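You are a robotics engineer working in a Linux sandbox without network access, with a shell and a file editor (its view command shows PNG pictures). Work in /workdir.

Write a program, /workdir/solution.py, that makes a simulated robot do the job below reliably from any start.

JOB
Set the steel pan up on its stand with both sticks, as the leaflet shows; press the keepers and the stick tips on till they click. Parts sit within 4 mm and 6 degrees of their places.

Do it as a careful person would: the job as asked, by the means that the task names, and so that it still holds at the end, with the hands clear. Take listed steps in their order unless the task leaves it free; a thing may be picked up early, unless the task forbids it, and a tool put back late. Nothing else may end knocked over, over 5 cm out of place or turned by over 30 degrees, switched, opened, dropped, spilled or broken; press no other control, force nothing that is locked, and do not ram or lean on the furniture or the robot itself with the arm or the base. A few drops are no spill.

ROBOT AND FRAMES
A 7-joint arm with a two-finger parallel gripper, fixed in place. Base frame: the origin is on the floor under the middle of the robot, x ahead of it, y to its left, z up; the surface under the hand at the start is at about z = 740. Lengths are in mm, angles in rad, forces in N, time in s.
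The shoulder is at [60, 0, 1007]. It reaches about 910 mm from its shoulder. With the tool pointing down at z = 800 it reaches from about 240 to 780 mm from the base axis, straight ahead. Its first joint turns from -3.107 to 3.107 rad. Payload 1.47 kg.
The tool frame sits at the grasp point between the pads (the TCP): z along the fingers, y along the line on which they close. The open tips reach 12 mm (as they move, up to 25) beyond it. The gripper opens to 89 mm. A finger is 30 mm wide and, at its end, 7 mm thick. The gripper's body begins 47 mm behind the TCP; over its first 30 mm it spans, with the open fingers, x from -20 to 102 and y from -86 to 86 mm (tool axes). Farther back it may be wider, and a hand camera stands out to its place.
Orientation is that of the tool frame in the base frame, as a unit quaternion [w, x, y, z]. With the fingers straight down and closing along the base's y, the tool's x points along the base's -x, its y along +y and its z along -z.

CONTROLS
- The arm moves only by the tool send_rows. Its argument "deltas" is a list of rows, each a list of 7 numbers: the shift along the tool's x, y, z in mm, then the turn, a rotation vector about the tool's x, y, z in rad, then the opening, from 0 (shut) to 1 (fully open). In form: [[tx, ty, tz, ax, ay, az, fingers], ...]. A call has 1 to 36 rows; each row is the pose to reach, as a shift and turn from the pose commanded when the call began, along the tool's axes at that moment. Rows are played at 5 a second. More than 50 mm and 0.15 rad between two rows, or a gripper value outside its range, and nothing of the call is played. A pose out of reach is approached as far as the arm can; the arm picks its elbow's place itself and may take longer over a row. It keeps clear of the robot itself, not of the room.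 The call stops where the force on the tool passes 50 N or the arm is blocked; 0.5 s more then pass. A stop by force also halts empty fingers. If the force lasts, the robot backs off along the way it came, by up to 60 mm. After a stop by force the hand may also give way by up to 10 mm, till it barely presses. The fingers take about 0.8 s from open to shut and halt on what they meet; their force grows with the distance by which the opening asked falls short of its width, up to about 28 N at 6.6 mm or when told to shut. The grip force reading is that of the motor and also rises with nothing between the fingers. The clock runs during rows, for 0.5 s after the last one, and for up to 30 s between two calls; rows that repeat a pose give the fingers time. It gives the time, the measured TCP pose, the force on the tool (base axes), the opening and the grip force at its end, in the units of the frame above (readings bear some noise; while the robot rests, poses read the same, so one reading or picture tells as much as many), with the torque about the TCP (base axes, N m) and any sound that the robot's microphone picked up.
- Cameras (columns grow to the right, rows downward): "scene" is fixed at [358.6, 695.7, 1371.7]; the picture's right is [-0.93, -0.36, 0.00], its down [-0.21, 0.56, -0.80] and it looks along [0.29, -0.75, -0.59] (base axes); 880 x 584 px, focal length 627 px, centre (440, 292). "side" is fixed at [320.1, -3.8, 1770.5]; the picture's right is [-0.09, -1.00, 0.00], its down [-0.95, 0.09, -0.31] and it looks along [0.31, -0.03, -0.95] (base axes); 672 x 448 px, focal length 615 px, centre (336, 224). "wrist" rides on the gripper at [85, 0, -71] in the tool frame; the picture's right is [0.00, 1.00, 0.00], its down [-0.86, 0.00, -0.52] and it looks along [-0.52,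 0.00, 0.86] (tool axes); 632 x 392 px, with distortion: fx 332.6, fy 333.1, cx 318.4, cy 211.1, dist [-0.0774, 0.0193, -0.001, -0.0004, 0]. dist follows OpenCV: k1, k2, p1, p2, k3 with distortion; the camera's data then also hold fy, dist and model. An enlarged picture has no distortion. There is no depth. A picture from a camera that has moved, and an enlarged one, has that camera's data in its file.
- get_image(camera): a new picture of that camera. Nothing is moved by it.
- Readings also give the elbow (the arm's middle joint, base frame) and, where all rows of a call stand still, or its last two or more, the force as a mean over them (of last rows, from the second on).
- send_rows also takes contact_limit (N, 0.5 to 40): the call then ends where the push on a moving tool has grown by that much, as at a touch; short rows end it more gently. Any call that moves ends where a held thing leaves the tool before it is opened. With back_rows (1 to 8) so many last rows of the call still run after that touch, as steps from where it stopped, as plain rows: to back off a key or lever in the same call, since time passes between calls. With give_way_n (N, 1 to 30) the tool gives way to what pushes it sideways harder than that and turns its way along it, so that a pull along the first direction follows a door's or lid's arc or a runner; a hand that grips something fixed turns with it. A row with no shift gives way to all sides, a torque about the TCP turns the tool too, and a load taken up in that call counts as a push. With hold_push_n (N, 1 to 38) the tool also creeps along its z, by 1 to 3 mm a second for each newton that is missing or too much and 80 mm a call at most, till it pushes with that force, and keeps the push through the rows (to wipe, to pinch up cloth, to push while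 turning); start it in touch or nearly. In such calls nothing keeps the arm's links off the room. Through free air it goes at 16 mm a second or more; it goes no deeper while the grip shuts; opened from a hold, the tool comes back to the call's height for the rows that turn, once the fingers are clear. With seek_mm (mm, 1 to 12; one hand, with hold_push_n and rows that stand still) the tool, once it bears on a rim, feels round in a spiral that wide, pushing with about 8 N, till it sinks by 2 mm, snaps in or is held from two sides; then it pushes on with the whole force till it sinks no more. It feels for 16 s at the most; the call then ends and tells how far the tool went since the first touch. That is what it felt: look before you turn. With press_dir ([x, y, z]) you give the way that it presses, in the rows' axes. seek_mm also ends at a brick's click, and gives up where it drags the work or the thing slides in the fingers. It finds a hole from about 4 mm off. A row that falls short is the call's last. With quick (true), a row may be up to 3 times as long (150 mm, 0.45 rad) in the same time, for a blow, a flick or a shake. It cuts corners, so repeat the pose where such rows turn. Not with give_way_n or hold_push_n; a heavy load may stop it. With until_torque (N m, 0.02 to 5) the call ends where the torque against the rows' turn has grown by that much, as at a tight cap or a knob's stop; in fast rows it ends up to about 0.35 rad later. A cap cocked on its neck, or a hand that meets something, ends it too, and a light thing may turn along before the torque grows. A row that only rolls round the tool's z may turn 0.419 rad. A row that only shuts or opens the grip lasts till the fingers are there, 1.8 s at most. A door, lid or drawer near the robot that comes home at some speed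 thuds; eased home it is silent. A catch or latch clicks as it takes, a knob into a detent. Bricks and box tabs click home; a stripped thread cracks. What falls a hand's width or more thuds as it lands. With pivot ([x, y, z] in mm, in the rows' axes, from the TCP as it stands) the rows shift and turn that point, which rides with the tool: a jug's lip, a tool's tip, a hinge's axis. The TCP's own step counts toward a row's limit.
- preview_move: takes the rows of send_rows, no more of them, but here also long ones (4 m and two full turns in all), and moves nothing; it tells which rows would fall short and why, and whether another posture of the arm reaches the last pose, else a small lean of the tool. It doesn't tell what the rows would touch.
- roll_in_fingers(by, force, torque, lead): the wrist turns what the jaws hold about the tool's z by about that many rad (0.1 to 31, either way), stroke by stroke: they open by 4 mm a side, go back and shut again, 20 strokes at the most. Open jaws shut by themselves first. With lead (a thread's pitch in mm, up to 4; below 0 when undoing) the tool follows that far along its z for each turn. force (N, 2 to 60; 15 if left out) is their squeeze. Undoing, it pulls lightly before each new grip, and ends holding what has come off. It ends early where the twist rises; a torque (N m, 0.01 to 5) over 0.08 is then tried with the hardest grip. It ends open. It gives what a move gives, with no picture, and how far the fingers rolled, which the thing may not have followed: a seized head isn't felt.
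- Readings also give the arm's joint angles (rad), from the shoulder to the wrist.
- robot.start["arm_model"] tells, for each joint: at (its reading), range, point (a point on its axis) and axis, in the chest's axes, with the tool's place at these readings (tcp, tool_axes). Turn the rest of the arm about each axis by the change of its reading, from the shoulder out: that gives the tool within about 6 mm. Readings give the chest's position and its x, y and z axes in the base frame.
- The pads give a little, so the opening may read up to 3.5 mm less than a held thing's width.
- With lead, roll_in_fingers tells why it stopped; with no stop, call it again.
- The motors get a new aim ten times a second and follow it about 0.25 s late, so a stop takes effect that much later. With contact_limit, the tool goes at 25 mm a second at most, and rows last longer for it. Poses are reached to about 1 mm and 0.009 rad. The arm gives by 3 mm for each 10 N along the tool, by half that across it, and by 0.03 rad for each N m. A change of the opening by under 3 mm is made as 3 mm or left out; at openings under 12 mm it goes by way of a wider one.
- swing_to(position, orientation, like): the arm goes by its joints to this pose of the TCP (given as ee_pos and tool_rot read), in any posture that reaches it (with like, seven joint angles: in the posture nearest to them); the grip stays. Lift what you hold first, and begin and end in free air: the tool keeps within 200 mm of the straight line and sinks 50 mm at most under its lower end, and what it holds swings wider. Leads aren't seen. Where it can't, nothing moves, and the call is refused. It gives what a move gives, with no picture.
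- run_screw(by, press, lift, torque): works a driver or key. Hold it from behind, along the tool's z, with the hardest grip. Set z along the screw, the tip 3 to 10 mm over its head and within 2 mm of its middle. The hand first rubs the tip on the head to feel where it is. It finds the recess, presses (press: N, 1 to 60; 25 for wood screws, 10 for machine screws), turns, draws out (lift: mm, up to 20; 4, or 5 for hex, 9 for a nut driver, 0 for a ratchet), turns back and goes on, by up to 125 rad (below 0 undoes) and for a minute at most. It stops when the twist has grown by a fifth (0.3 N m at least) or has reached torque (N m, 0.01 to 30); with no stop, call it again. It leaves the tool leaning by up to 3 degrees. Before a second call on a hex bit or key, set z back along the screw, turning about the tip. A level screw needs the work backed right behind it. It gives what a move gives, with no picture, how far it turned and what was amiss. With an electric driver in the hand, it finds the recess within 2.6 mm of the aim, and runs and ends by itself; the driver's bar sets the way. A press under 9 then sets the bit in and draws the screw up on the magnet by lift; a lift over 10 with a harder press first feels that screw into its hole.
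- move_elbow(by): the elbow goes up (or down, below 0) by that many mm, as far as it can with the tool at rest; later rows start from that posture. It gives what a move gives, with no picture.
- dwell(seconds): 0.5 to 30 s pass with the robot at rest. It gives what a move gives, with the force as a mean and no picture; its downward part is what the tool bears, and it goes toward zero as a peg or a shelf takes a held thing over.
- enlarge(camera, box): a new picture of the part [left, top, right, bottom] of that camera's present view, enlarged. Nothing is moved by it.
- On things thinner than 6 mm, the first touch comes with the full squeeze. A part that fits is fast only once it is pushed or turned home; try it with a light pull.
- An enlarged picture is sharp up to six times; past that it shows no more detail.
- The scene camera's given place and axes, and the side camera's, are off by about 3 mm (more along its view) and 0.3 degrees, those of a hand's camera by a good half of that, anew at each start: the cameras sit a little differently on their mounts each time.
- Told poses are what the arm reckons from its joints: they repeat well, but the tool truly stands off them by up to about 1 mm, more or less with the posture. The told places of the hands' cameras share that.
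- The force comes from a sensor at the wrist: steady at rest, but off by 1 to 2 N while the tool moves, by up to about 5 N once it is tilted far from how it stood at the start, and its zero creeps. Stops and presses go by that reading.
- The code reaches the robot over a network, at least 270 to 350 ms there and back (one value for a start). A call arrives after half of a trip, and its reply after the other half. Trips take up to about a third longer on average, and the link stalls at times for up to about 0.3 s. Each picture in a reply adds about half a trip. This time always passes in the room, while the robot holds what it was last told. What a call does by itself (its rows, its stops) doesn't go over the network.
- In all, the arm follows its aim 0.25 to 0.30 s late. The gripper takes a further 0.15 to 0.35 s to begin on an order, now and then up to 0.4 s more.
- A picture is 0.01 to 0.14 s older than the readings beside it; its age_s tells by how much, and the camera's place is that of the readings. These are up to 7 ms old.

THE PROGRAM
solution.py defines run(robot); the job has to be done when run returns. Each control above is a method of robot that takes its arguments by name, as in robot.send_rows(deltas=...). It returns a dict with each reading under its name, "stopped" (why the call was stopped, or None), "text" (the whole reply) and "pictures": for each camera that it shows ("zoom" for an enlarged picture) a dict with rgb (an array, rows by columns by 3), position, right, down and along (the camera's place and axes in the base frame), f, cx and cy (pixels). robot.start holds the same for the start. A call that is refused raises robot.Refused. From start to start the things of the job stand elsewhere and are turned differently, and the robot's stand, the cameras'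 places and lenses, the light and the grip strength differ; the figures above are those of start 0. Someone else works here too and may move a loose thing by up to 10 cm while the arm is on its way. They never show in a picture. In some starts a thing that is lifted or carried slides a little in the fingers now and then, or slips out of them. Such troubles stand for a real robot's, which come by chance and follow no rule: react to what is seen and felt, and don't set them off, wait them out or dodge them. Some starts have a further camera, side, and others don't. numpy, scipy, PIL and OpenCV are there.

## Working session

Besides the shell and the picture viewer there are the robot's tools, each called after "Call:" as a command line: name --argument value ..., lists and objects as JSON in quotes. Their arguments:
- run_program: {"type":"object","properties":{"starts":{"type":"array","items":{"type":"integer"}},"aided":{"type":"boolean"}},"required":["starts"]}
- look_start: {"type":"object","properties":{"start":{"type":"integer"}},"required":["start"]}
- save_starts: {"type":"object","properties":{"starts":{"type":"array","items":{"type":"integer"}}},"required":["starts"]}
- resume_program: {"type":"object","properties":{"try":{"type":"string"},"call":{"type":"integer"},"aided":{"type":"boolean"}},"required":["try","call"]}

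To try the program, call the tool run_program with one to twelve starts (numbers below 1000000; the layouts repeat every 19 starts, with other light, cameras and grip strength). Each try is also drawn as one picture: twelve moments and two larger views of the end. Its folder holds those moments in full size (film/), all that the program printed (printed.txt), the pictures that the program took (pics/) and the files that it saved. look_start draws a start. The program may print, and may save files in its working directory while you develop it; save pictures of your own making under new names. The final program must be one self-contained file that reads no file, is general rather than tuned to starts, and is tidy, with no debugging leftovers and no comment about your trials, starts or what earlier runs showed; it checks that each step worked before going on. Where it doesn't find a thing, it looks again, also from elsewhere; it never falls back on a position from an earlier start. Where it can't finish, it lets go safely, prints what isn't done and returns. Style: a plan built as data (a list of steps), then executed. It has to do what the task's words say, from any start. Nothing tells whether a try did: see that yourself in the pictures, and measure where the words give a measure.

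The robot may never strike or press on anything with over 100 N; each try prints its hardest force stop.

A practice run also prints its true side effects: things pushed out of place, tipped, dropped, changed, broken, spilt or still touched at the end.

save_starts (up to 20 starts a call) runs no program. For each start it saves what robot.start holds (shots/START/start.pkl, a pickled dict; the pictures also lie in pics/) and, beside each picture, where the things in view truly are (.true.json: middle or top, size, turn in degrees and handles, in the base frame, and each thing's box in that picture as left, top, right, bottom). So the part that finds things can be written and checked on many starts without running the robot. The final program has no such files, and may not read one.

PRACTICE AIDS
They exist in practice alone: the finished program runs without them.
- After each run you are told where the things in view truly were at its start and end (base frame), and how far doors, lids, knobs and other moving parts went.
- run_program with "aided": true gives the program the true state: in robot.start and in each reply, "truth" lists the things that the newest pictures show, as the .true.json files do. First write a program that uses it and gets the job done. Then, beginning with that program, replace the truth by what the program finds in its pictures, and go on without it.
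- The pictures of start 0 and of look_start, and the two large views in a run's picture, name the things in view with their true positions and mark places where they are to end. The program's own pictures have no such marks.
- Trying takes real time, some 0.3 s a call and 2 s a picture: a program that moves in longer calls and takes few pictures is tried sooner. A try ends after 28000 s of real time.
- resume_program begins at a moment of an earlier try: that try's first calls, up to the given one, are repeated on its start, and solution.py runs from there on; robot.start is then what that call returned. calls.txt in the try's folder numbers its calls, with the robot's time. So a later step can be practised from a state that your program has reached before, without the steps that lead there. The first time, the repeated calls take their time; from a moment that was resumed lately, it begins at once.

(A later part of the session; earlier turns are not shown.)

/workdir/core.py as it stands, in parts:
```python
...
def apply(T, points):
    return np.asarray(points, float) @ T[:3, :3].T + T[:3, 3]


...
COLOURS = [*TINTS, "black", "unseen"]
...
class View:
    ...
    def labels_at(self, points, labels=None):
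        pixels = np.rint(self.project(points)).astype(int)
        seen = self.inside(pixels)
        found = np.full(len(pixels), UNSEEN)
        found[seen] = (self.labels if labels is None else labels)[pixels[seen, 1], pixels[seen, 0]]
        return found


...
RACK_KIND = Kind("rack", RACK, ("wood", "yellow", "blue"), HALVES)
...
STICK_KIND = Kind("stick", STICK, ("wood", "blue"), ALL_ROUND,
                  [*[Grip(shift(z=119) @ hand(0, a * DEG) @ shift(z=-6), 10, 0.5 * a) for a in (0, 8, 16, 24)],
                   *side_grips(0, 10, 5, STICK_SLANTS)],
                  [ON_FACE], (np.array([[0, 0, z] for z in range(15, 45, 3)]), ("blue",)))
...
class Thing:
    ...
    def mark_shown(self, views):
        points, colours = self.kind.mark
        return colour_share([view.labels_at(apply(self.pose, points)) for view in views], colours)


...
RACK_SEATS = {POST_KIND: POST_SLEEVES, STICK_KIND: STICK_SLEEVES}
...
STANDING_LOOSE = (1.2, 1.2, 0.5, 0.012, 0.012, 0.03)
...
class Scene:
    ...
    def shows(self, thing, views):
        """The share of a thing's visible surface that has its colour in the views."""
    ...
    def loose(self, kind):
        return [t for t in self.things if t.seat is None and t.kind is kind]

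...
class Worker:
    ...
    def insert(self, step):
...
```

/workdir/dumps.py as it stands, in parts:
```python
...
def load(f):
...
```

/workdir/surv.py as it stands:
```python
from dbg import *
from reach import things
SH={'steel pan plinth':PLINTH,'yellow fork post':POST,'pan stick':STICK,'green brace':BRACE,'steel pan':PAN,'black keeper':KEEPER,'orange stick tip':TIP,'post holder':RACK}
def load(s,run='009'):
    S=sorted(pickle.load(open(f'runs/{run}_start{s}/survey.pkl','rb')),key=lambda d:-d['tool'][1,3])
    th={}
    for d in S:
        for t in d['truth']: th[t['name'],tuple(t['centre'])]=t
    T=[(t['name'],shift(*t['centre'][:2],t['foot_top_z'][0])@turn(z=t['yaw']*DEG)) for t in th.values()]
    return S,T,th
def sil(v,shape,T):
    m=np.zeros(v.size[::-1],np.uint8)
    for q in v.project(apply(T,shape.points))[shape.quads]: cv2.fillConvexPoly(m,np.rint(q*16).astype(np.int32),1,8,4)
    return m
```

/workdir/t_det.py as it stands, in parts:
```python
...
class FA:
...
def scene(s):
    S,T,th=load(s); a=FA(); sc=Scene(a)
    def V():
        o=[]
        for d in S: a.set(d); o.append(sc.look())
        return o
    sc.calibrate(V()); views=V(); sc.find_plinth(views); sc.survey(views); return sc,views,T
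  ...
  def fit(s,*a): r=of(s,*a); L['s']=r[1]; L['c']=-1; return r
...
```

```bash
cd /workdir; cat src/70_job.py
```

```text
# ---------------------------------------------------------------- the job

@dataclass(eq=False)
class Step:
    """One part to be let down into, over or onto its place."""
    name: str
    kind: Kind
    seat: np.ndarray             # where it ends, on the plinth
    depth: float                 # how far it goes in
    hosts: tuple = ()            # the seats of the parts whose tops it goes on
    slack: float = 4.0           # how far short of its seat it may be let go
    clicks: bool = False
    from_front: float = 0.0      # how far it is slid in level, between its hosts


SIDES = ("right", "left")
PLAN = [
    *[Step(f"{side} fork post", POST_KIND, T, 32) for side, T in zip(SIDES, SOCKETS)],
    Step("brace", BRACE_KIND, shift(z=52), 134, tuple(SOCKETS)),
    Step("pan", PAN_KIND, shift(z=20 + SLOT_FLOOR + 3.5 - PIN_HEIGHT), 26, tuple(SOCKETS), slack=12, from_front=135),
    *[Step(f"{side} keeper", KEEPER_KIND, T @ shift(z=POST_HEIGHT - 11.5), 11.5, (T,), slack=5, clicks=True)
      for side, T in zip(SIDES, SOCKETS)],
    *[Step(f"{side} stick", STICK_KIND, T, 30) for side, T in zip(SIDES, HOLDERS)],
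    *[Step(f"{side} stick tip", TIP_KIND, T @ shift(z=STICK_HEIGHT - 16.3), 16.3, (T,), slack=7.5, clicks=True)
      for side, T in zip(SIDES, HOLDERS)],
]
ATTEMPTS = 14
SURVEY = [shift(570, y, 1080) @ hand(0, 28 * DEG) for y in (-280, 0, 280)]
SECOND_SURVEY = [shift(x, y, 1050) @ hand(np.arctan2(y, x), tilt * DEG)
                 for x, y, tilt in ((380, 330, 20), (640, 200, 35), (400, 0, 20), (640, -200, 35), (380, -330, 20))]
PARK = pulled_in(SURVEY[1], 80)
NUDGES = [(0, 0), (0, 0), (2, 0), (-2, 0), (0, 2), (0, -2)]
HELD = (2, 0.6, 2, 0.012, 0.04, 0.012)
PLINTH_SPREAD = (1.5, 1.5, 0.5, 0.002, 0.002, 0.008)


class DeadEnd(Trouble):
    """A trouble that trying again won't mend."""


class Worker:
    def __init__(self, robot):
        self.arm = Arm(robot)
        self.scene = Scene(self.arm)
        self.stale = True        # whether the table has to be looked over before the next move
        self.move = None         # the move under way, while its part is in the hand
        self.grasp = None        # the part's pose in the tool frame when it was taken or last slid
        self.hold = None         # the same as last seen
        self.origin = None       # where it was taken from

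    # ---- moving

    def room(self, opening, *skip):
        part = self.move and self.move.part
        return Room(self.scene.obstacles(part, *skip), self.scene.table, opening, part and (part.kind.shape, self.hold))

    def holding(self):
        return self.arm.width > (self.arm.opening + 0.6 if self.move.part.kind.soft else self.move.grip.width * 0.6)

    def mind_part(self):
        if self.move and not self.holding():
            part, self.move = self.move.part, None
            self.scene.things.remove(part)
            raise Trouble(f"the {part.kind.name} has left the fingers")

    def go(self, *poses, **options):
        stopped = self.arm.move(*poses, **options)
        self.mind_part()
        if stopped:
            raise Trouble(stopped)

    def unwind(self, room):
        """Bring the arm back to its usual posture, high over the table."""
        arm = self.arm
        if arm.move(*room.route(arm.aim, PARK)):
            arm.move(shift(z=max(0, PARK[2, 3] - arm.aim[2, 3])) @ arm.aim)
        if arm.pose[2, 3] > PARK[2, 3] - 80:
            arm.swing(PARK)

    def travel(self, goal, opening=None):
        room = self.room(max(self.arm.width, opening or 0))
        if abs(self.arm.joints[2]) > 1.2 and not self.move:
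            self.unwind(room)
        self.arm.opening = self.arm.opening if opening is None else opening
        self.go(*room.route(self.arm.aim, goal, 0.015 if self.move else 0.0), step=25 if self.move else 40)

    # ---- looking

    def begin(self):
        arm, scene = self.arm, self.scene
        arm.swing(pulled_in(SURVEY[0 if arm.pose[1, 3] < 0 else -1], 80))
        views = [scene.look()]
        arm.grip(25)
        scene.calibrate([*views, scene.look()])

    def look_around(self, kind):
        """Survey the table, and again from other places unless the things of this kind all stand ready."""
        scene, views = self.scene, []
        for poses in (SURVEY, SECOND_SURVEY):
            for pose in poses if poses[0][1, 3] * self.arm.aim[1, 3] > 0 else poses[::-1]:
                self.travel(pose, FULL_OPENING)
                views.append(scene.look())
            if not scene.find_plinth(views):
                continue
            scene.survey(views)
            for other in filter(scene.missing, COUNTS):
                for centre in patches(scene, other, views):
                    if scene.missing(other) and self.inspect(other, centre):
                        scene.map_clutter(views)
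            in_order = not scene.missing(kind) and all(part.pose[2, 2] > 0.9 for part in scene.loose(kind))
            if in_order or poses is SECOND_SURVEY and scene.loose(kind):
                self.stale = False
                return
        raise DeadEnd(f"the {kind.name} or the plinth is nowhere to be seen")

    def inspect(self, kind, centre):
        """Look at a place closely from several sides, and add the thing of this kind that lies there, if any."""
        scene, room, options, views = self.scene, self.room(FULL_OPENING), [], []
        across = np.cross(unit(centre * [1, 1, 0]), UP)
        for head, tilt, distance in product(range(0, 360, 30), (0, 20, 40), 0.65 * kind.shape.size + np.array([135, 190, 260])):
            tool = turn(*across * tilt * DEG) @ hand(head * DEG)
            along = (tool @ scene.mount)[:3, 2]
            tool = shift(*centre - distance * along) @ tool @ shift(*-scene.mount[:3, 3])
            if along[2] < -0.6 and room.gap(tool) > 15:
                options.append((room.strain(tool) + distance / 4, along, tool))
        for _ in range(4):
            costs = [cost + sum(200 * np.exp(-8 * np.sum((along - view.pose[:3, 2]) ** 2)) for view in views)
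                     for cost, along, _ in options]
            if np.isfinite(min(costs, default=np.inf)):
                self.travel(options[np.argmin(costs)][2], FULL_OPENING)
                views.append(scene.look())
        thing = views and identify(scene, kind, centre, views)
        if thing:
            scene.things.append(thing)
        return thing

    def hosts(self, step):
        return [t for seat in step.hosts for t in self.scene.mounted() if np.allclose(t.seat, seat)]

    def sight_part(self, view):
        """Find how the part sits in the fingers, where it may have slid."""
        scene, part, pads = self.scene, self.move.part, view.tool @ shift(z=15)
        part.pose = view.tool @ self.grasp
        best, slid = 5 + 1.05 * scene.fit(part, [view], HELD, 8, pads)[2], None
        for slide in (4, 14, 26):
            part.pose = shift(z=-slide) @ view.tool @ self.grasp
            pose, support, merit = scene.fit(part, [view], np.multiply(HELD, 2.5), 20, pads)
            if merit > best and support > 0.7:
                best, slid = merit, inv(view.tool) @ pose
        self.grasp = self.grasp if slid is None else slid
        part.pose = view.tool @ self.grasp
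        scene.locate(part, [view], HELD, 8, pads)
        self.hold = inv(view.tool) @ part.pose

    def sight_plinth(self, view):
        """Bring the plinth's pose up to date; false only if it ought to show well in this view and doesn't."""
        plinth = self.scene.plinth
        points = apply(plinth.pose, PLINTH.skin[0])
        return (view.inside(view.project(points)).mean() < 0.2 or self.scene.locate(plinth, [view], PLINTH_SPREAD, 5)
                or (view.labels_at(points) != UNSEEN).mean() < 0.25)

    def sight_place(self, step, view):
        """Find the part's poses at the mouth of its place and at home."""
        scene, drifts = self.scene, []
        if not self.sight_plinth(view):
            raise Trouble("the plinth is not where it was")
        for host in self.hosts(step):
            host.pose = scene.seated(host, host.seat)
            scene.locate(host, [view], (0.4, 0.4, 0.5, 0.01, 0.01, 0.015), 4)
            top = [0, 0, host.kind.shape.size]
            drifts.append(apply(inv(scene.plinth.pose) @ host.pose, top) - apply(host.seat, top))
        drift = np.mean(drifts, 0) if drifts else np.zeros(3)
        skew = (drifts[0][1] - drifts[-1][1]) / 224 if drifts else 0.0
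        mouth = scene.plinth.pose @ shift(*drift[:2], step.depth) @ step.seat @ turn(z=skew)
        return mouth, scene.plinth.pose @ step.seat

    def sits(self, step, part):
        """Whether a part is in its place, as far as is known; one that clicks home may still stand proud."""
        miss = untwist(inv(self.scene.seated(part, step.seat)) @ part.pose)
        return (np.linalg.norm(miss[:2]) < 5 and abs(miss[2]) < (step.slack if step.clicks else 4)
                and np.linalg.norm(miss[3:5]) < (15 if step.clicks else 6) * DEG)

    def check(self, step, part):
        """Make sure that the part sits in its place, looking again from elsewhere if need be; returns the part."""
        scene = self.scene
        for back in (0, 50):
            if back:
                self.arm.move(pulled_in(shift(z=back) @ self.arm.aim, 25))
            view = scene.look()
            self.sight_plinth(view)
            part.pose = scene.seated(part, step.seat)
            if scene.locate(part, [view], (2, 2, 3, 0.012, 0.012, 0.02), 9) and self.sits(step, part):
                return part
        scene.things.remove(part)
        part = self.inspect(step.kind, part.middle)
        if not part or not self.sits(step, part):
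            raise Trouble(f"the {step.name} doesn't sit in its place")
        return part

    # ---- handling

    def pick(self, move):
        arm, part, grip = self.arm, move.part, move.grip
        part.pose = part.pose @ move.start_turn
        near = 48 if part.racked or part.kind is PAN_KIND else 28
        above = part.pose @ grip.pose @ shift(z=-near - 45)
        self.travel(pulled_in(above, 2 * overreach(above)), move.opening)
        for back, reach in ((near, 8), (0, 4)):
            spread, frame = (STANDING_LOOSE, None) if part.racked else (LYING_FLAT, shift(*part.middle))
            if not self.scene.locate(part, [self.scene.look()], spread, reach, frame):
                self.scene.things.remove(part)
                raise Trouble(f"the {part.kind.name} is not where it was")
            if back:
                self.go(part.pose @ grip.pose @ shift(z=-back), step=15)
        tool = part.pose @ grip.pose
        if arm.move(tool @ shift(z=2 - near), tool, step=3, contact_limit=4):
            if np.linalg.norm((arm.pose - tool)[:3, 3]) > 4:
                raise Trouble(f"the fingers don't get to the {part.kind.name}")
            arm.move(shift(z=1) @ arm.aim)
        arm.grip(grip.width - 2.5 if part.kind.soft else 0)
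        self.move, self.origin = move, part.pose
        self.grasp = self.hold = inv(grip.pose)
        if not self.holding() or arm.width > grip.width + 2:
            self.move = None
            raise Trouble(f"the fingers closed to {arm.width} mm on the {part.kind.name}")
        self.go(shift(z=LIFT) @ arm.aim, step=6)

    def line_up(self, step):
        """Bring the part over its place, looking at both; returns the tool's poses at the mouth and at home."""
        for _ in range(4):
            view = self.scene.look()
            self.sight_part(view)
            mouth, home = [T @ self.move.end_turn @ inv(self.hold) for T in self.sight_place(step, view)]
            goal, points = shift(z=HOVER) @ mouth, apply(self.hold, step.kind.shape.points)
            if (np.abs(apply(goal, points) - apply(self.arm.aim, points)).max(0) < [1, 1, 3]).all():
                break
            self.go(shift(z=max(0, goal[2, 3] - self.arm.aim[2, 3])) @ self.arm.aim, goal, step=3)
        return mouth, home

    def lower(self, mouth, home, limit):
        """Let the part down till it bears on something; returns how far short of home that is."""
        inside = between(mouth, home, 6 / (mouth[2, 3] - home[2, 3]))
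        rows = divide([self.arm.aim, shift(z=HOVER - 2) @ mouth, inside], 1.7)
        rows += divide([inside, shift(z=4) @ home], 40) + divide([shift(z=4) @ home, shift(z=-4 - limit) @ home], 1.5)
        self.arm.play(rows, contact_limit=limit)
        self.mind_part()
        return self.arm.pose[2, 3] - home[2, 3]

    def push_on(self, home):
        """Grip a soft part hard now that it has met its place, and push it on; returns whether it went."""
        arm, touch = self.arm, self.arm.pose[2, 3]
        arm.grip(0)
        arm.move(pulled_in(shift(z=-16) @ home, 2.5), step=2, contact_limit=15)
        self.mind_part()
        return arm.clicked or arm.pose[2, 3] < touch - 3.5

    def insert(self, step):
        plinth = self.scene.plinth.pose
        for front in (step.from_front, 0) if step.from_front else (0,):
            self.travel(plinth @ shift(0, -front, step.depth + HOVER + 8) @ step.seat @ self.move.end_turn @ inv(self.hold))
        self.arm.clicked = False
        for number, nudge in enumerate(NUDGES):
            mouth, home = [shift(*nudge) @ T for T in self.line_up(step)]
            short = self.lower(mouth, home, 4 if step.kind.soft else 14 if number else 8)
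            if step.kind.soft and short < step.depth + 3 and self.push_on(home) or short < step.slack:
                return
            self.go(shift(z=HOVER) @ mouth, step=4)
        raise Trouble(f"the {step.name} doesn't go in")

    def set_down(self, pose):
        """Let the part down till it stands at this pose, on the table or in the rack."""
        self.travel(shift(z=LIFT) @ pose @ inv(self.hold))
        for nudge in NUDGES:
            self.sight_part(self.scene.look())
            home = shift(*nudge) @ pose @ inv(self.hold)
            self.go(shift(z=LIFT) @ home, step=4)
            self.arm.move(shift(z=-10) @ home, step=2, contact_limit=4)
            if self.arm.pose[2, 3] < home[2, 3] + 8 or nudge is NUDGES[-1]:
                return
            self.go(shift(z=LIFT) @ home, step=4)

    def let_go(self):
        """Open the fingers a little and draw them back."""
        arm = self.arm
        if self.move:
            self.move.part.pose, self.move = arm.pose @ self.hold, None
        arm.grip(min(FULL_OPENING, arm.width + 8))
        arm.move(arm.aim @ shift(z=-60), step=8, contact_limit=8)

    def press(self, step, part):
        """Push the part home with the shut fingertips, harder each time till it clicks."""
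        arm, room = self.arm, self.room(0, part)
        top = apply(part.pose, [0, 0, part.kind.shape.points[:, 2].max() + tip_depth(0)])
        touch = min((shift(*top) @ hand(a * DEG) for a in range(0, 360, 15)), key=room.strain)
        self.travel(shift(z=15) @ touch, 0)
        for force in (20, 40, 40):
            # the arm gives outward under the push, so the push slants inward
            arm.move(shift(z=3) @ touch, pulled_in(shift(z=-force - 8) @ touch, 0.12 * (force + 8)),
                     step=2, contact_limit=force)
            self.go(shift(z=6) @ touch, step=4)
            if arm.clicked:
                break
        self.go(shift(z=60) @ touch, step=10)
        if not arm.clicked:
            raise Trouble(f"the {step.name} doesn't click")

    # ---- the steps

    def choose(self, step, planner):
        """The best next move of any part that would do; one that has fallen over comes first."""
        scene = self.scene
        home, skip = scene.plinth.pose @ step.seat, self.hosts(step) if step.from_front else []
        moves = [planner.next_move(part, home, step.depth, skip) for part in scene.loose(step.kind)]
        move = min(moves, key=lambda m: m.cost + np.linalg.norm(m.part.middle - home[:3, 3]) / 20 + 1000 * m.part.pose[2, 2])
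        if not np.isfinite(move.cost):
            raise Trouble(f"the {step.kind.name} can't be taken where it lies")
        planner.tried.append(move.grip)
        return move

    def perform(self, step, planner):
        """Bring a step on by one move; returns whether it is done."""
        scene = self.scene
        if self.stale or not scene.loose(step.kind):
            self.look_around(step.kind)
        part = next((part for part in scene.loose(step.kind) if self.sits(step, part)), None)
        if not part:
            move = self.choose(step, planner)
            self.pick(move)
            if move.rest is not None:
                self.set_down(move.rest @ move.end_turn)
                self.let_go()
                scene.things.remove(move.part)
                self.stale = not self.inspect(step.kind, move.part.middle)
                return False
            self.insert(step)
            self.let_go()
            part = self.check(step, move.part)
        if step.clicks and not self.arm.clicked:
            self.press(step, part)
            part = self.check(step, part)
        part.seat, part.racked = step.seat, False
        return True

    def recover(self):
        """Get the hand free after a trouble."""
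        self.stale = True
        if self.move:
            try:
                self.go(shift(z=LIFT) @ self.arm.aim, step=6)
                self.set_down(self.origin)
            except Trouble as trouble:
                print(f"Putting it back: {trouble}")
        self.let_go()

    def achieve(self, step):
        planner = Planner(self.scene)
        for _ in range(ATTEMPTS):
            try:
                if self.perform(step, planner):
                    return True
            except Trouble as trouble:
                print(f"{step.name}: {trouble}")
                if isinstance(trouble, DeadEnd):
                    return False
                self.recover()
        return False

    def park(self):
        try:
            self.travel(PARK, FULL_OPENING)
        except Trouble as trouble:
            print(f"The hand stays where it is: {trouble}")


def run(robot):
    worker = Worker(robot)
    worker.begin()
    left = list(PLAN)
    while left and worker.achieve(left[0]):
        left.pop(0)
    worker.park()
    print("Not done: " + ", ".join(step.name for step in left) if left else "Done.")
```

```bash
cd /workdir; cat t_det.py; cat res.sh rec.sh cl.sh; ls runs | tail -5; ls runs/033* | head; ls shots
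```

```text
from surv import *
import core,time,sys
NM={'plinth':'steel pan plinth','fork post':'yellow fork post','stick':'pan stick','brace':'green brace','pan':'steel pan','keeper':'black keeper','stick tip':'orange stick tip','rack':'post holder'}
class FA:
    def __init__(s): s.robot=s
    def get_image(s,camera): return {'pictures':{'wrist':s.d['pic']}}
    def set(s,d): s.d=d; s.pose=d['tool']; s.width=d['width']
def scene(s):
    S,T,th=load(s); a=FA(); sc=Scene(a)
    def V():
        o=[]
        for d in S: a.set(d); o.append(sc.look())
        return o
    sc.calibrate(V()); views=V(); sc.find_plinth(views); sc.survey(views); return sc,views,T
if __name__=='__main__':
  ol=Scene.locate; of=Scene.fit; os_=Scene.shows; L={}
  def fit(s,*a): r=of(s,*a); L['s']=r[1]; L['c']=-1; return r
  def shows(s,*a): r=os_(s,*a); L['c']=r; return r
  def locate(s,t,*a): r=ol(s,t,*a); t.q=(L['s'],L['c']); (r or rej.append('%s %.2f %.2f'%(t.kind.name,*t.q))); return r
  Scene.fit,Scene.shows,Scene.locate=fit,shows,locate
  for s in map(int,sys.argv[1:]):
    rej=[]; t0=time.time(); sc,views,T=scene(s); out=[]
    for t in sc.things:
        P=min((P for n,P in T if n==NM[t.kind.name]),key=lambda P:np.linalg.norm(P[:2,3]-t.pose[:2,3]))
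        e=np.linalg.norm(P[:2,3]-t.pose[:2,3]); ya=wrap(heading(P)-heading(t.pose),2*np.pi if t.kind is PLINTH_KIND else np.pi)/DEG*(len(t.kind.turns)<3)
        out.append('%s %.1f/%.0f(%.2f %.2f)'%(t.kind.name[-4:],e,ya,*t.q))
    print(s,len(sc.things),'%.1fs'%(time.time()-t0),'z%.1f'%sc.table,len(sc.clutter),' '.join(out),'REJ',rej)
#!/bin/bash
# res.sh RUN STATE NSTEPS [drop list] : dev build that goes on from a saved state
cd /workdir; sed "s/@WANT@/${4:-none}/" inject.py | sed "s/for w in WANT\]/for w in WANT if w != 'none']/" > /tmp/t1.py
cat >> /tmp/t1.py <<PY

def run(robot):
    w = _load(robot, _DATA); _S['n'] = 0
    left = [s for s in PLAN if not any(np.allclose(t.seat, s.seat) for t in w.scene.mounted())][:$3]
    while left and w.achieve(left[0]): left.pop(0)
    w.park(); print('left', [s.name for s in left])
PY
bash mkresume.sh runs/$1 $2 /tmp/t1.py
#!/bin/bash
# rec.sh RUN : what happened around each trouble
grep -E "DROPPED|SLID|IDENT|TRUTH|PATCHES|TROUBLE in perform|REST|chose grip .* cost ([1-9][0-9][0-9]|inf)|SITS.*False|SHORT [1-9][0-9]" /workdir/runs/$1/log.txt | grep -v -E "PATCHES.*\[\]$" | sed -E 's/ M \[[^]]*\]//; s/ +/ /g; s/array//g; s/\.0([],])/\1/g; s/\.([] ])/\1/g' | cut -c1-${2:-200}
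#!/bin/bash
# cl.sh run pattern before after [width]: log excerpt
grep -v "^  err" /workdir/runs/$1/log.txt | grep -m${6:-1} -B$3 -A$4 -E "$2" | sed -E 's/ M \[[^]]*\]//; s/ +/ /g; s/; the commanded pose[^[]*//; s/ j \[[^]]*\]//' | cut -c1-${5:-150}
031_start2
032_start2
033_start3
033_start4
033_start5
runs/033_start3:
calls.txt
film
film.png
ident032.pkl
ident044.pkl
ident067.pkl
ident129.pkl
ident141.pkl
log.txt
0
1
10
11
12
13
14
15
16
17
18
2
3
4
5
6
7
8
9
```

```bash
cd /workdir; cat > /tmp/tm.py <<'E'
import sys; sys.path.insert(0,'/workdir')
from t_det import *
for s in range(20,32):
    sc,views,T=scene(s)
    for t in sc.loose(STICK_KIND):
        prof=[ ''.join(COLOURS[c][0] for c in v.labels_at(apply(t.pose,[[0,0,z] for z in range(0,136,5)]))) for v in views]
        print(s,'%.2f'%t.mark_shown(views),'sup %.2f'%sc.fit(t,views,STANDING_LOOSE,4)[1],prof)
E
python3 /tmp/tm.py; cat dumps.py; ls runs/033_start*/patch* | head -40
```

```text
20 0.00 sup 1.00 ['gggggggwwwwwwwwwwwwwwwwwwwww', 'wwwwwwwwwwwwwwwwwwwwwwwwwwww', 'uuuuuuuuuuuuuuuuuuuuuuuuuuuu']
20 0.36 sup 0.91 ['gggggggggwwwwwwwwwwwwwwwwwww', 'wwwbbbbbbbbwwwwwwwwwwwwwwwww', 'uuuuuuuuuuuuuuuuuuuuuuuuuuuu']
21 0.64 sup 1.00 ['gbtbbbbgggwwwwwwwwwwwwwwwwww', 'wwwbtbbbbbbwwwwwwwwwwwwwwwww', 'uuuuuuuuuuuuuuuuuuuuuuuuuuuu']
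21 0.77 sup 1.00 ['wbbbbbbbbggwwwwwwwwwwwwwwwww', 'wwbttbbbbtgwwwwwwwwwwwwwwwww', 'uuuuuuuuuuuuuuuuuuuuuuuuuuuu']
22 0.41 sup 1.00 ['btttttgggwwwwwwwwwwwwwwwwwww', 'wwwbbbbbbbtwwwwwwwwwwwwwwwww', 'uuuuuuuuuuuuuuuuuuuuuuuuuuuu']
22 0.64 sup 1.00 ['bbtbbbbtggwwwwwwwwwwwwwwwwww', 'wwwbbbbbbbbwwwwwwwwwwwwwwwww', 'uuuuuuuuuuuuuuuuuuuuuuuuuuuu']
23 0.68 sup 1.00 ['wgbtbbbbbggwwwwwwwwwwwwwwwww', 'wwwbbbbbbbtwwwwwwwwwwwwwwwww', 'uuuuuuuuuuuuuuuuuuuuuuuuuuuu']
23 0.82 sup 1.00 ['wwggbbbbbtgwwwwwwwwwwwwwwwww', 'wwbbbbbbbtgwwwwwwwwwwwwwwwww', 'uuuuuuuuuuuuuuuuuuuuuuuuuuuu']
24 0.41 sup 0.99 ['bggttttggggwwwwwwwwwwwwwwwww', 'wwwbbbbbbbgwwwwwwwwwwwwwwwww', 'uuuuuuuuuuuuuuuuuuuuuuuuuuuu']
24 0.82 sup 0.95 ['gbtbbbbbtggwwwwwwwwwwwwwwwww', 'wwbbbbbbbbbwwwwwwwwwwwwwwwww', 'uuuuuuuuuuuuuuuuuuuuuuuuuuuu']
25 0.36 sup 1.00 ['gggggggggwwwwwwwwwwwwwwwwwww', 'wwwgtbbbbbbgwwwwwwwwwwwwwwww', 'uuuuuuuuuuuuuuuuuuuuuuuuuuuu']
25 0.45 sup 1.00 ['ggbbttggggwwwwwwwwwwwwwwwwww', 'wwwbbbbbbbtgwwwwwwwwwwwwwwww', 'uuuuuuuuuuuuuuuuuuuuuuuuuuuu']
26 0.36 sup 0.88 ['ggtggggggwwwwwwwwwwwwwwwwwww', 'wwwbtbbbbbtwwwwwwwwwwwwwwwww', 'uuuuuuuuuuuuuuuuuuuuuuuuuuuu']
26 0.41 sup 0.84 ['ttttgggggwwwwwwwwwwwwwwwwwww', 'wwwbbbbbbbtwwwwwwwwwwwwwwwww', 'uuuuuuuuuuuuuuuuuuuuuuuuuuuu']
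27 0.00 sup 0.98 ['tttgggggwwwwwwwwwwwwwwwwwwww', 'wwwwwwwwwwwwwwwwwwwwwwwwwwww', 'uuuuuuuuuuuuuuuuuuuuuuuuuuuu']
27 0.32 sup 0.93 ['gttttggggwwwwwwwwwwwwwwwwwww', 'wwwbtbbbbbtgwwwwwwwwwwwwwwww', 'uuuuuuuuuuuuuuuuuuuuuuuuuuuu']
28 0.36 sup 1.00 ['gggttggggwwwwwwwwwwwwwwwwwww', 'wwwbbbbbbbtwwwwwwwwwwwwwwwww', 'uuuuuuuuuuuuuuuuuuuuuuuuuuuu']
28 0.64 sup 1.00 ['gggtbbbtgggwwwwwwwwwwwwwwwww', 'wwwbbbbbbtbwwwwwwwwwwwwwwwww', 'uuuuuuuuuuuuuuuuuuuuuuuuuuuu']
29 0.32 sup 1.00 ['bggttttgggwwwwwwwwwwwwwwwwww', 'wwwbtbbbbbtwwwwwwwwwwwwwwwww', 'uuuuuuuuuuuuuuuuuuuuuuuuuuuu']
29 0.73 sup 1.00 ['wbtbbbbbgggwwwwwwwwwwwwwwwww', 'wwbbbbbbbbbwwwwwwwwwwwwwwwww', 'uuuuuuuuuuuuuuuuuuuuuuuuuuuu']
30 0.64 sup 0.96 ['gbbbbbtgggwwwwwwwwwwwwwwwwww', 'wwwbbbbbbbtwwwwwwwwwwwwwwwww', 'uuuuuuuuuuuuuuuuuuuuuuuuuuuu']
30 0.77 sup 1.00 ['gbbbbbbbtgwwwwwwwwwwwwwwwwww', 'wwwbtbbbbbgwwwwwwwwwwwwwwwww', 'uuuuuuuuuuuuuuuuuuuuuuuuuuuu']
31 0.55 sup 1.00 ['bgtbbbbgggwwwwwwwwwwwwwwwwww', 'wwwbbtbbbtbwwwwwwwwwwwwwwwww', 'uuuuuuuuuuuuuuuuuuuuuuuuuuuu']
31 0.52 sup 1.00 ['gbtbbbbbbgwwwwwwwwwwwwwwwwww', 'wwbttttbttgwwwwwwwwwwwwwwwww', 'wwwwuuuuuuuuuuuuuuuuuuuuuuuu']
"""offline helpers: load the view dumps of a dev run"""
import pickle, sys, numpy as np, cv2
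sys.dont_write_bytecode = True
import core as C
from core import *
np.set_printoptions(precision=2, suppress=True, linewidth=200)
K = {k.name: k for k in (PLINTH_KIND, RACK_KIND, POST_KIND, BRACE_KIND, PAN_KIND, KEEPER_KIND, STICK_KIND, TIP_KIND)}
def load(f):
    d = pickle.load(open(f, 'rb')); s = Scene(None); s.table = d['table']
    s.things = [Thing(K[n], p, seat) for n, p, seat in d['things']]
    s.plinth = next((t for t in s.things if t.kind is PLINTH_KIND), None)
    s.ground = np.unpackbits(d['ground'])[:GRID.size // 2].reshape(GRID.shape[:2]) > 0
    vs = []
    for v in d['views']:
        o = View.__new__(View); o.__dict__.update({k: x for k, x in v.items() if k not in ('labels', 'im')})
        o.rgb = cv2.imdecode(v['rgb'], 1).astype(np.float32)
        o.covers = [(Shape(*fingers(o.opening).solids, knuckles(o.opening)[0]), inv(o.mount))]; vs.append(o)
    return s, vs, K[d['kind']], d.get('centre')
def crop(view, P, r, things=(), out=320, gain=1.3):
    c = view.project(P)[0]; px = r * view.focal[0] / np.linalg.norm(P - view.pose[:3, 3]); k = out / (2 * px)
    M = np.array([[k, 0, out / 2 - k * c[0]], [0, k, out / 2 - k * c[1]]])
    im = cv2.warpAffine(np.clip(view.rgb[..., ::-1] * gain, 0, 255).astype(np.uint8), M, (out, out), flags=cv2.INTER_CUBIC)
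    for shape, pose in things:
        t = Trace(view, shape, inv(view.pose) @ pose, 1)
        for p, a, w, pk, pl in zip(t.at, t.across, t.weight, t.peaks, t.places):
            d = np.array([-a[1], a[0]]) * w * 3; ok = (pk * (abs(pl) < 1.5)).max() > 0.3
            Q = lambda q: tuple(int(v) for v in np.rint((M @ [*q, 1]) * 16))
            cv2.line(im, Q(p - d), Q(p + d), (0, 255, 0) if ok else (255, 0, 255), 1, cv2.LINE_AA, 4)
    return im
def sheet(ims, name, cols=4):
    ims = ims + [np.zeros_like(ims[0])] * (-len(ims) % cols)
    cv2.imwrite(name, np.vstack([np.hstack(ims[i:i + cols]) for i in range(0, len(ims), cols)]))
def fit_dims(views, build, pose, p0, sig, psig=(1, 1, 1, .01, .01, .01)):
    """fit shape parameters and pose together"""
    p0 = np.array(p0, float); sig = np.r_[psig, sig]
    for rnd in range(4):
        def pts(x): return apply(pose @ twist(x[:6]), build(p0 + x[6:]).points)
        traces = [Trace(v, build(p0), inv(v.pose) @ pose, 3 if rnd == 0 else 1) for v in views]
        def off(x):
            P = pts(x); return np.concatenate([np.sum((t.view.project(P[t.ends[:, 0]] * (1 - t.share[:, None]) + P[t.ends[:, 1]] * t.share[:, None]) - t.at) * t.across, 1) for t in traces])
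        J = np.array([off(d) / d.sum() for d in np.diag(sig * .02)]).T
        st, sup = solve(traces, J, np.zeros(len(sig)), sig, rnd == 0)
        pose = pose @ twist(st[:6]); p0 = p0 + st[6:]
    return pose, p0, (sup > .3).mean()
import io
def state(f):
    class U(pickle.Unpickler):
        def persistent_load(s, k): return None if k == 'robot' else K[k[0]].grips[min(k[1], len(K[k[0]].grips) - 1)] if isinstance(k, tuple) else K.get(k) or getattr(C, k)
        def find_class(s, m, n): return getattr(C, n) if n in ('Thing', 'Move') else super().find_class(m, n)
    d = U(open(f, 'rb')).load(); w = Worker.__new__(Worker); w.__dict__.update(d); w.scene = Scene(None); w.scene.__dict__.update(d['_scene']); return w
def why(room, T):
    r = []
    if T[2, 2] > -0.45: r.append('tilt')
    if abs(T[2, 1]) > .65: r.append('roll')
    if apply(T, room.tips)[:, 2].min() < room.table - 1.5: r.append('table')
    if overreach(T) >= 6: r.append('far')
    if cramp(T) >= 1: r.append('cramp')
    return '+'.join(r) or 'g%.0f' % room.gap(T)
def tool(T): return '%s t%.0f j%s' % (T[:3, 3].round().astype(int), np.arccos(-T[2, 2].clip(-1, 1)) / DEG, np.round(wrist_joints(T), 1))
runs/033_start3/patch031_per.pkl
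runs/033_start3/patch066_per.pkl
runs/033_start3/patch128_ick.pkl
runs/033_start4/patch033_per.pkl
runs/033_start4/patch050_per.pkl
runs/033_start4/patch076_ick.pkl
runs/033_start5/patch036_per.pkl
runs/033_start5/patch052_ick.pkl
runs/033_start5/patch052_tip.pkl
```

```bash
cd /workdir; cat > /tmp/tp.py <<'E'
import sys; sys.path.insert(0,'/workdir')
from dumps import *
import glob
for f in sorted(glob.glob('runs/03*/patch*.pkl')+glob.glob('runs/02[2-9]*/patch*.pkl')):
    try: s,vs,k,_=load(f)
    except Exception as e: print(f,e); continue
    rack=s.loose(RACK_KIND)
    if not rack: print(f,'no rack'); continue
    out=[]
    keep=s.things
    for kind,seats in RACK_SEATS.items():
        for seat in seats:
            t=Thing(kind,rack[0].pose@seat); there=[o for o in keep if o.kind is kind and np.linalg.norm(o.pose[:3,3]-t.pose[:3,3])<8]
            s.things=[o for o in keep if o not in there]
            p,sup,m=s.fit(t,vs,STANDING_LOOSE,4); t.pose=p
            out.append('%s%s %.2f/%.0f/%.2f'%(kind.name[-4:],'*' if there else ' ',sup,m,s.shows(t,vs)))
    print(f[5:],len(vs),' | '.join(out))
E
python3 /tmp/tp.py
```

```text
022_start0/patch015_ost.pkl 3 post  0.18/-32/0.00 | post  0.30/-31/0.00 | tick* 1.00/24/0.73 | tick* 1.00/23/0.79
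022_start1/patch010_ost.pkl 3 post* 0.90/35/0.90 | post  0.50/-8/0.05 | tick* 0.96/19/0.75 | tick* 1.00/22/0.70
022_start2/patch015_ost.pkl 3 post  0.17/-38/0.00 | post  0.23/-37/0.01 | tick* 0.96/21/0.72 | tick* 0.69/8/0.57
023_start1/patch003_ost.pkl 3 post* 0.87/34/0.91 | post  0.44/-7/0.03 | tick* 1.00/21/0.73 | tick* 1.00/22/0.70
024_start2/patch003_ost.pkl 3 post  0.13/-41/0.00 | post  0.26/-33/0.01 | tick* 0.95/21/0.76 | tick* 0.65/6/0.57
024_start2/patch023_ost.pkl 3 post  0.16/-38/0.00 | post  0.24/-42/0.00 | tick* 1.00/23/0.76 | tick* 0.65/7/0.59
024_start2/patch036_ost.pkl 3 post  0.12/-41/0.00 | post  0.26/-32/0.00 | tick* 1.00/23/0.77 | tick* 0.59/4/0.58
024_start2/patch049_ost.pkl 3 post  0.12/-43/0.00 | post  0.21/-39/0.00 | tick* 1.00/23/0.76 | tick* 0.61/5/0.55
024_start2/patch063_ost.pkl 3 post  0.13/-42/0.00 | post  0.29/-30/0.00 | tick* 0.95/21/0.78 | tick* 0.64/6/0.58
024_start2/patch084_ost.pkl 3 post  0.13/-42/0.00 | post  0.24/-39/0.00 | tick* 0.95/20/0.78 | tick* 0.70/7/0.60
024_start2/patch119_ost.pkl 3 post  0.10/-45/0.00 | post  0.24/-38/0.00 | tick* 0.95/21/0.81 | tick* 0.64/6/0.58
024_start2/patch119_tip.pkl 3 post  0.10/-45/0.00 | post  0.24/-38/0.00 | tick* 0.95/21/0.81 | tick* 0.64/6/0.58
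025_start2/patch003_ost.pkl 3 post  0.14/-41/0.00 | post  0.19/-44/0.00 | tick* 0.95/21/0.76 | tick* 0.67/7/0.56
027_start2/patch003_ost.pkl 3 post  0.16/-39/0.00 | post  0.30/-27/0.00 | tick* 0.96/21/0.76 | tick* 0.59/3/0.60
027_start2/patch034_ost.pkl 3 post  0.15/-39/0.00 | post  0.22/-37/0.00 | tick* 1.00/23/0.75 | tick* 0.57/2/0.58
028_start2/patch003_ost.pkl 3 post  0.13/-45/0.00 | post  0.23/-39/0.00 | tick* 1.00/23/0.84 | tick* 0.65/7/0.61
028_start2/patch016_ost.pkl 3 post  0.13/-42/0.00 | post  0.27/-33/0.00 | tick* 0.95/21/0.78 | tick* 0.69/9/0.56
028_start2/patch030_ost.pkl 3 post  0.16/-38/0.00 | post  0.36/-20/0.00 | tick* 0.95/21/0.78 | tick* 0.59/4/0.61
029_start2/patch003_ost.pkl 3 post  0.15/-39/0.00 | post  0.25/-36/0.01 | tick* 0.95/21/0.78 | tick* 0.64/5/0.57
029_start2/patch050_ost.pkl 3 post  0.15/-39/0.00 | post  0.21/-39/0.00 | tick* 0.95/21/0.80 | tick* 0.68/8/0.60
029_start2/patch064_ost.pkl 3 post  0.12/-41/0.00 | post  0.18/-49/0.01 | tick* 0.96/21/0.79 | tick* 0.64/7/0.58
030_start2/patch003_ost.pkl 3 post  0.11/-43/0.00 | post  0.26/-35/0.01 | tick* 0.95/20/0.77 | tick* 0.59/4/0.57
030_start2/patch021_ost.pkl 3 post  0.12/-43/0.00 | post  0.26/-33/0.00 | tick* 0.95/21/0.84 | tick* 0.64/6/0.59
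030_start2/patch056_ost.pkl 3 post  0.15/-40/0.00 | post  0.24/-35/0.00 | tick* 1.00/23/0.80 | tick* 0.62/5/0.59
033_start3/patch031_per.pkl 3 post  0.12/-41/0.00 | post  0.18/-34/0.00 | tick* 0.96/22/0.69 | tick* 1.00/23/0.75
033_start3/patch066_per.pkl 3 post  0.08/-41/0.00 | post  0.18/-34/0.00 | tick* 0.96/23/0.70 | tick* 0.96/20/0.74
033_start3/patch128_ick.pkl 3 post  0.12/-38/0.00 | post  0.29/-25/0.00 | tick  0.53/1/0.64 | tick  0.54/0/0.59
033_start4/patch033_per.pkl 3 post  0.15/-22/0.00 | post  0.18/-42/0.00 | tick* 0.96/24/0.77 | tick* 1.00/22/0.74
033_start4/patch050_per.pkl 8 post  0.10/-64/0.00 | post  0.25/-55/0.00 | tick* 0.97/32/0.73 | tick* 1.00/31/0.70
033_start4/patch076_ick.pkl 3 post  0.13/-24/0.00 | post  0.18/-44/0.00 | tick  0.49/-2/0.61 | tick  0.33/-8/0.56
033_start5/patch036_per.pkl 3 post  0.13/-38/0.00 | post  0.28/-27/0.00 | tick* 1.00/25/0.74 | tick* 0.96/20/0.80
033_start5/patch052_ick.pkl 3 post  0.12/-38/0.00 | post  0.30/-25/0.00 | tick* 0.95/22/0.72 | tick  0.36/-7/0.43
033_start5/patch052_tip.pkl 3 post  0.12/-38/0.00 | post  0.30/-25/0.00 | tick* 0.95/22/0.72 | tick  0.36/-7/0.43
```

```bash
cd /workdir; grep -l "fingers closed to" runs/0[23]*/printed.txt; grep -h "fingers closed to" runs/0[23]*/printed.txt; for r in 033_start3 033_start4 033_start5; do grep -B8 -A1 -m1 "fingers closed to" runs/$r/log.txt | cut -c1-330; done; grep -c "left the tool" runs/0[23]*/log.txt | grep -v ":0"
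```

```text
runs/020_start12/printed.txt
runs/033_start3/printed.txt
runs/033_start4/printed.txt
right stick tip: the fingers closed to 21.7 mm on the stick tip
left stick: the fingers closed to 0.0 mm on the stick
left stick: the fingers closed to 0.0 mm on the stick
right stick tip: the fingers closed to 26.0 mm on the stick tip
  see [119] stick OK [ 0.4  0.1 -0. ] [ 0.   0.1 -0. ] sup 0.75 col 0.57 at [716.  200.  751.5]
  mv 808s [696.3, 191.8, 919.3] F [1.7, -1.0, -0.1] M [0.15, 0.22, 0.1] w 27.5 0.1 j [-0.3  0.7 -0.5  0.6  0.2]  
  err [ 0.5 -0.9 -0.6] [-0.1  -0.13 -0.05]
  see [120] stick OK [ 0.3  0.4 -0. ] [-0.2  0.3  0. ] sup 0.70 col 0.87 at [716.1 200.5 751.5]
  mv 813s [714.4, 200.3, 876.0] F [1.4, -0.7, -0.2] M [0.11, 0.17, 0.08] w 27.5 0.0 j [-0.3  0.7 -0.6  0.6  0.3]  
  err [ 0.2 -0.8  0. ] [0.04 0.13 0.01]
  mv 815s [714.4, 200.4, 875.9] F [1.5, -0.6, -0.3] M [0.11, 0.19, 0.08] w 0.0 22.9 j [-0.3  0.7 -0.6  0.6  0.3]  
  err [ 0.1 -0.5 -0.1] [0.03 0.09 0.01]
  TROUBLE in pick the fingers closed to 0.0 mm on the stick
  TROUBLE in perform the fingers closed to 0.0 mm on the stick
  see [92] stick tip OK [ 0.1 -0.6 -0. ] [ 0.  0. -0.] sup 1.00 col 0.94 at [632.7 177.6 739.9]
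  mv 668s [632.5, 177.7, 795.8] F [0.0, 0.4, -0.3] M [-0.06, 0.01, 0.02] w 36.9 0.0 j [ 0.9 -0.7  0.6  1.  -0.3]  
  err [-0.2  0.1 -0.1] [-0.   -0.   -0.29]
  see [93] stick tip OK [ 0.1  0.2 -0. ] [-0.  0.  0.] sup 1.00 col 0.95 at [632.7 177.8 739.9]
  mv 672s [632.5, 178.4, 768.3] F [0.0, 0.5, -0.2] M [-0.07, 0.02, 0.02] w 36.9 0.0 j [ 0.9 -0.7  0.7  0.9 -0.3]  
  err [-0.2  0.6  0.4] [-0.   -0.    0.07]
  mv 675s [632.4, 178.2, 768.0] F [0.0, 0.3, -0.3] M [-0.04, 0.02, 0.01] w 18.1 2.7 j [ 0.9 -0.7  0.7  0.9 -0.3] stopped in row 2: the held thing left the tool; the commanded pose is now the measured one 
  mv 676s [632.4, 178.1, 768.0] F [-0.1, 0.3, -0.2] M [-0.04, 0.0, 0.02] w 26.0 0.1 j [ 0.9 -0.7  0.7  0.9 -0.3] stopped in row 2: the held thing left the tool; the commanded pose is now the measured one 
  TROUBLE in pick the fingers closed to 26.0 mm on the stick tip
  TROUBLE in perform the fingers closed to 26.0 mm on the stick tip
runs/020_start12/log.txt:1
runs/020_start14/log.txt:1
runs/020_start3/log.txt:1
runs/020_start6/log.txt:1
runs/021_start14/log.txt:1
runs/021_start17/log.txt:1
runs/024_start2/log.txt:3
runs/028_start2/log.txt:1
runs/029_start2/log.txt:2
runs/030_start2/log.txt:3
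runs/032_start2/log.txt:1
runs/033_start3/log.txt:1
runs/033_start4/log.txt:3
```

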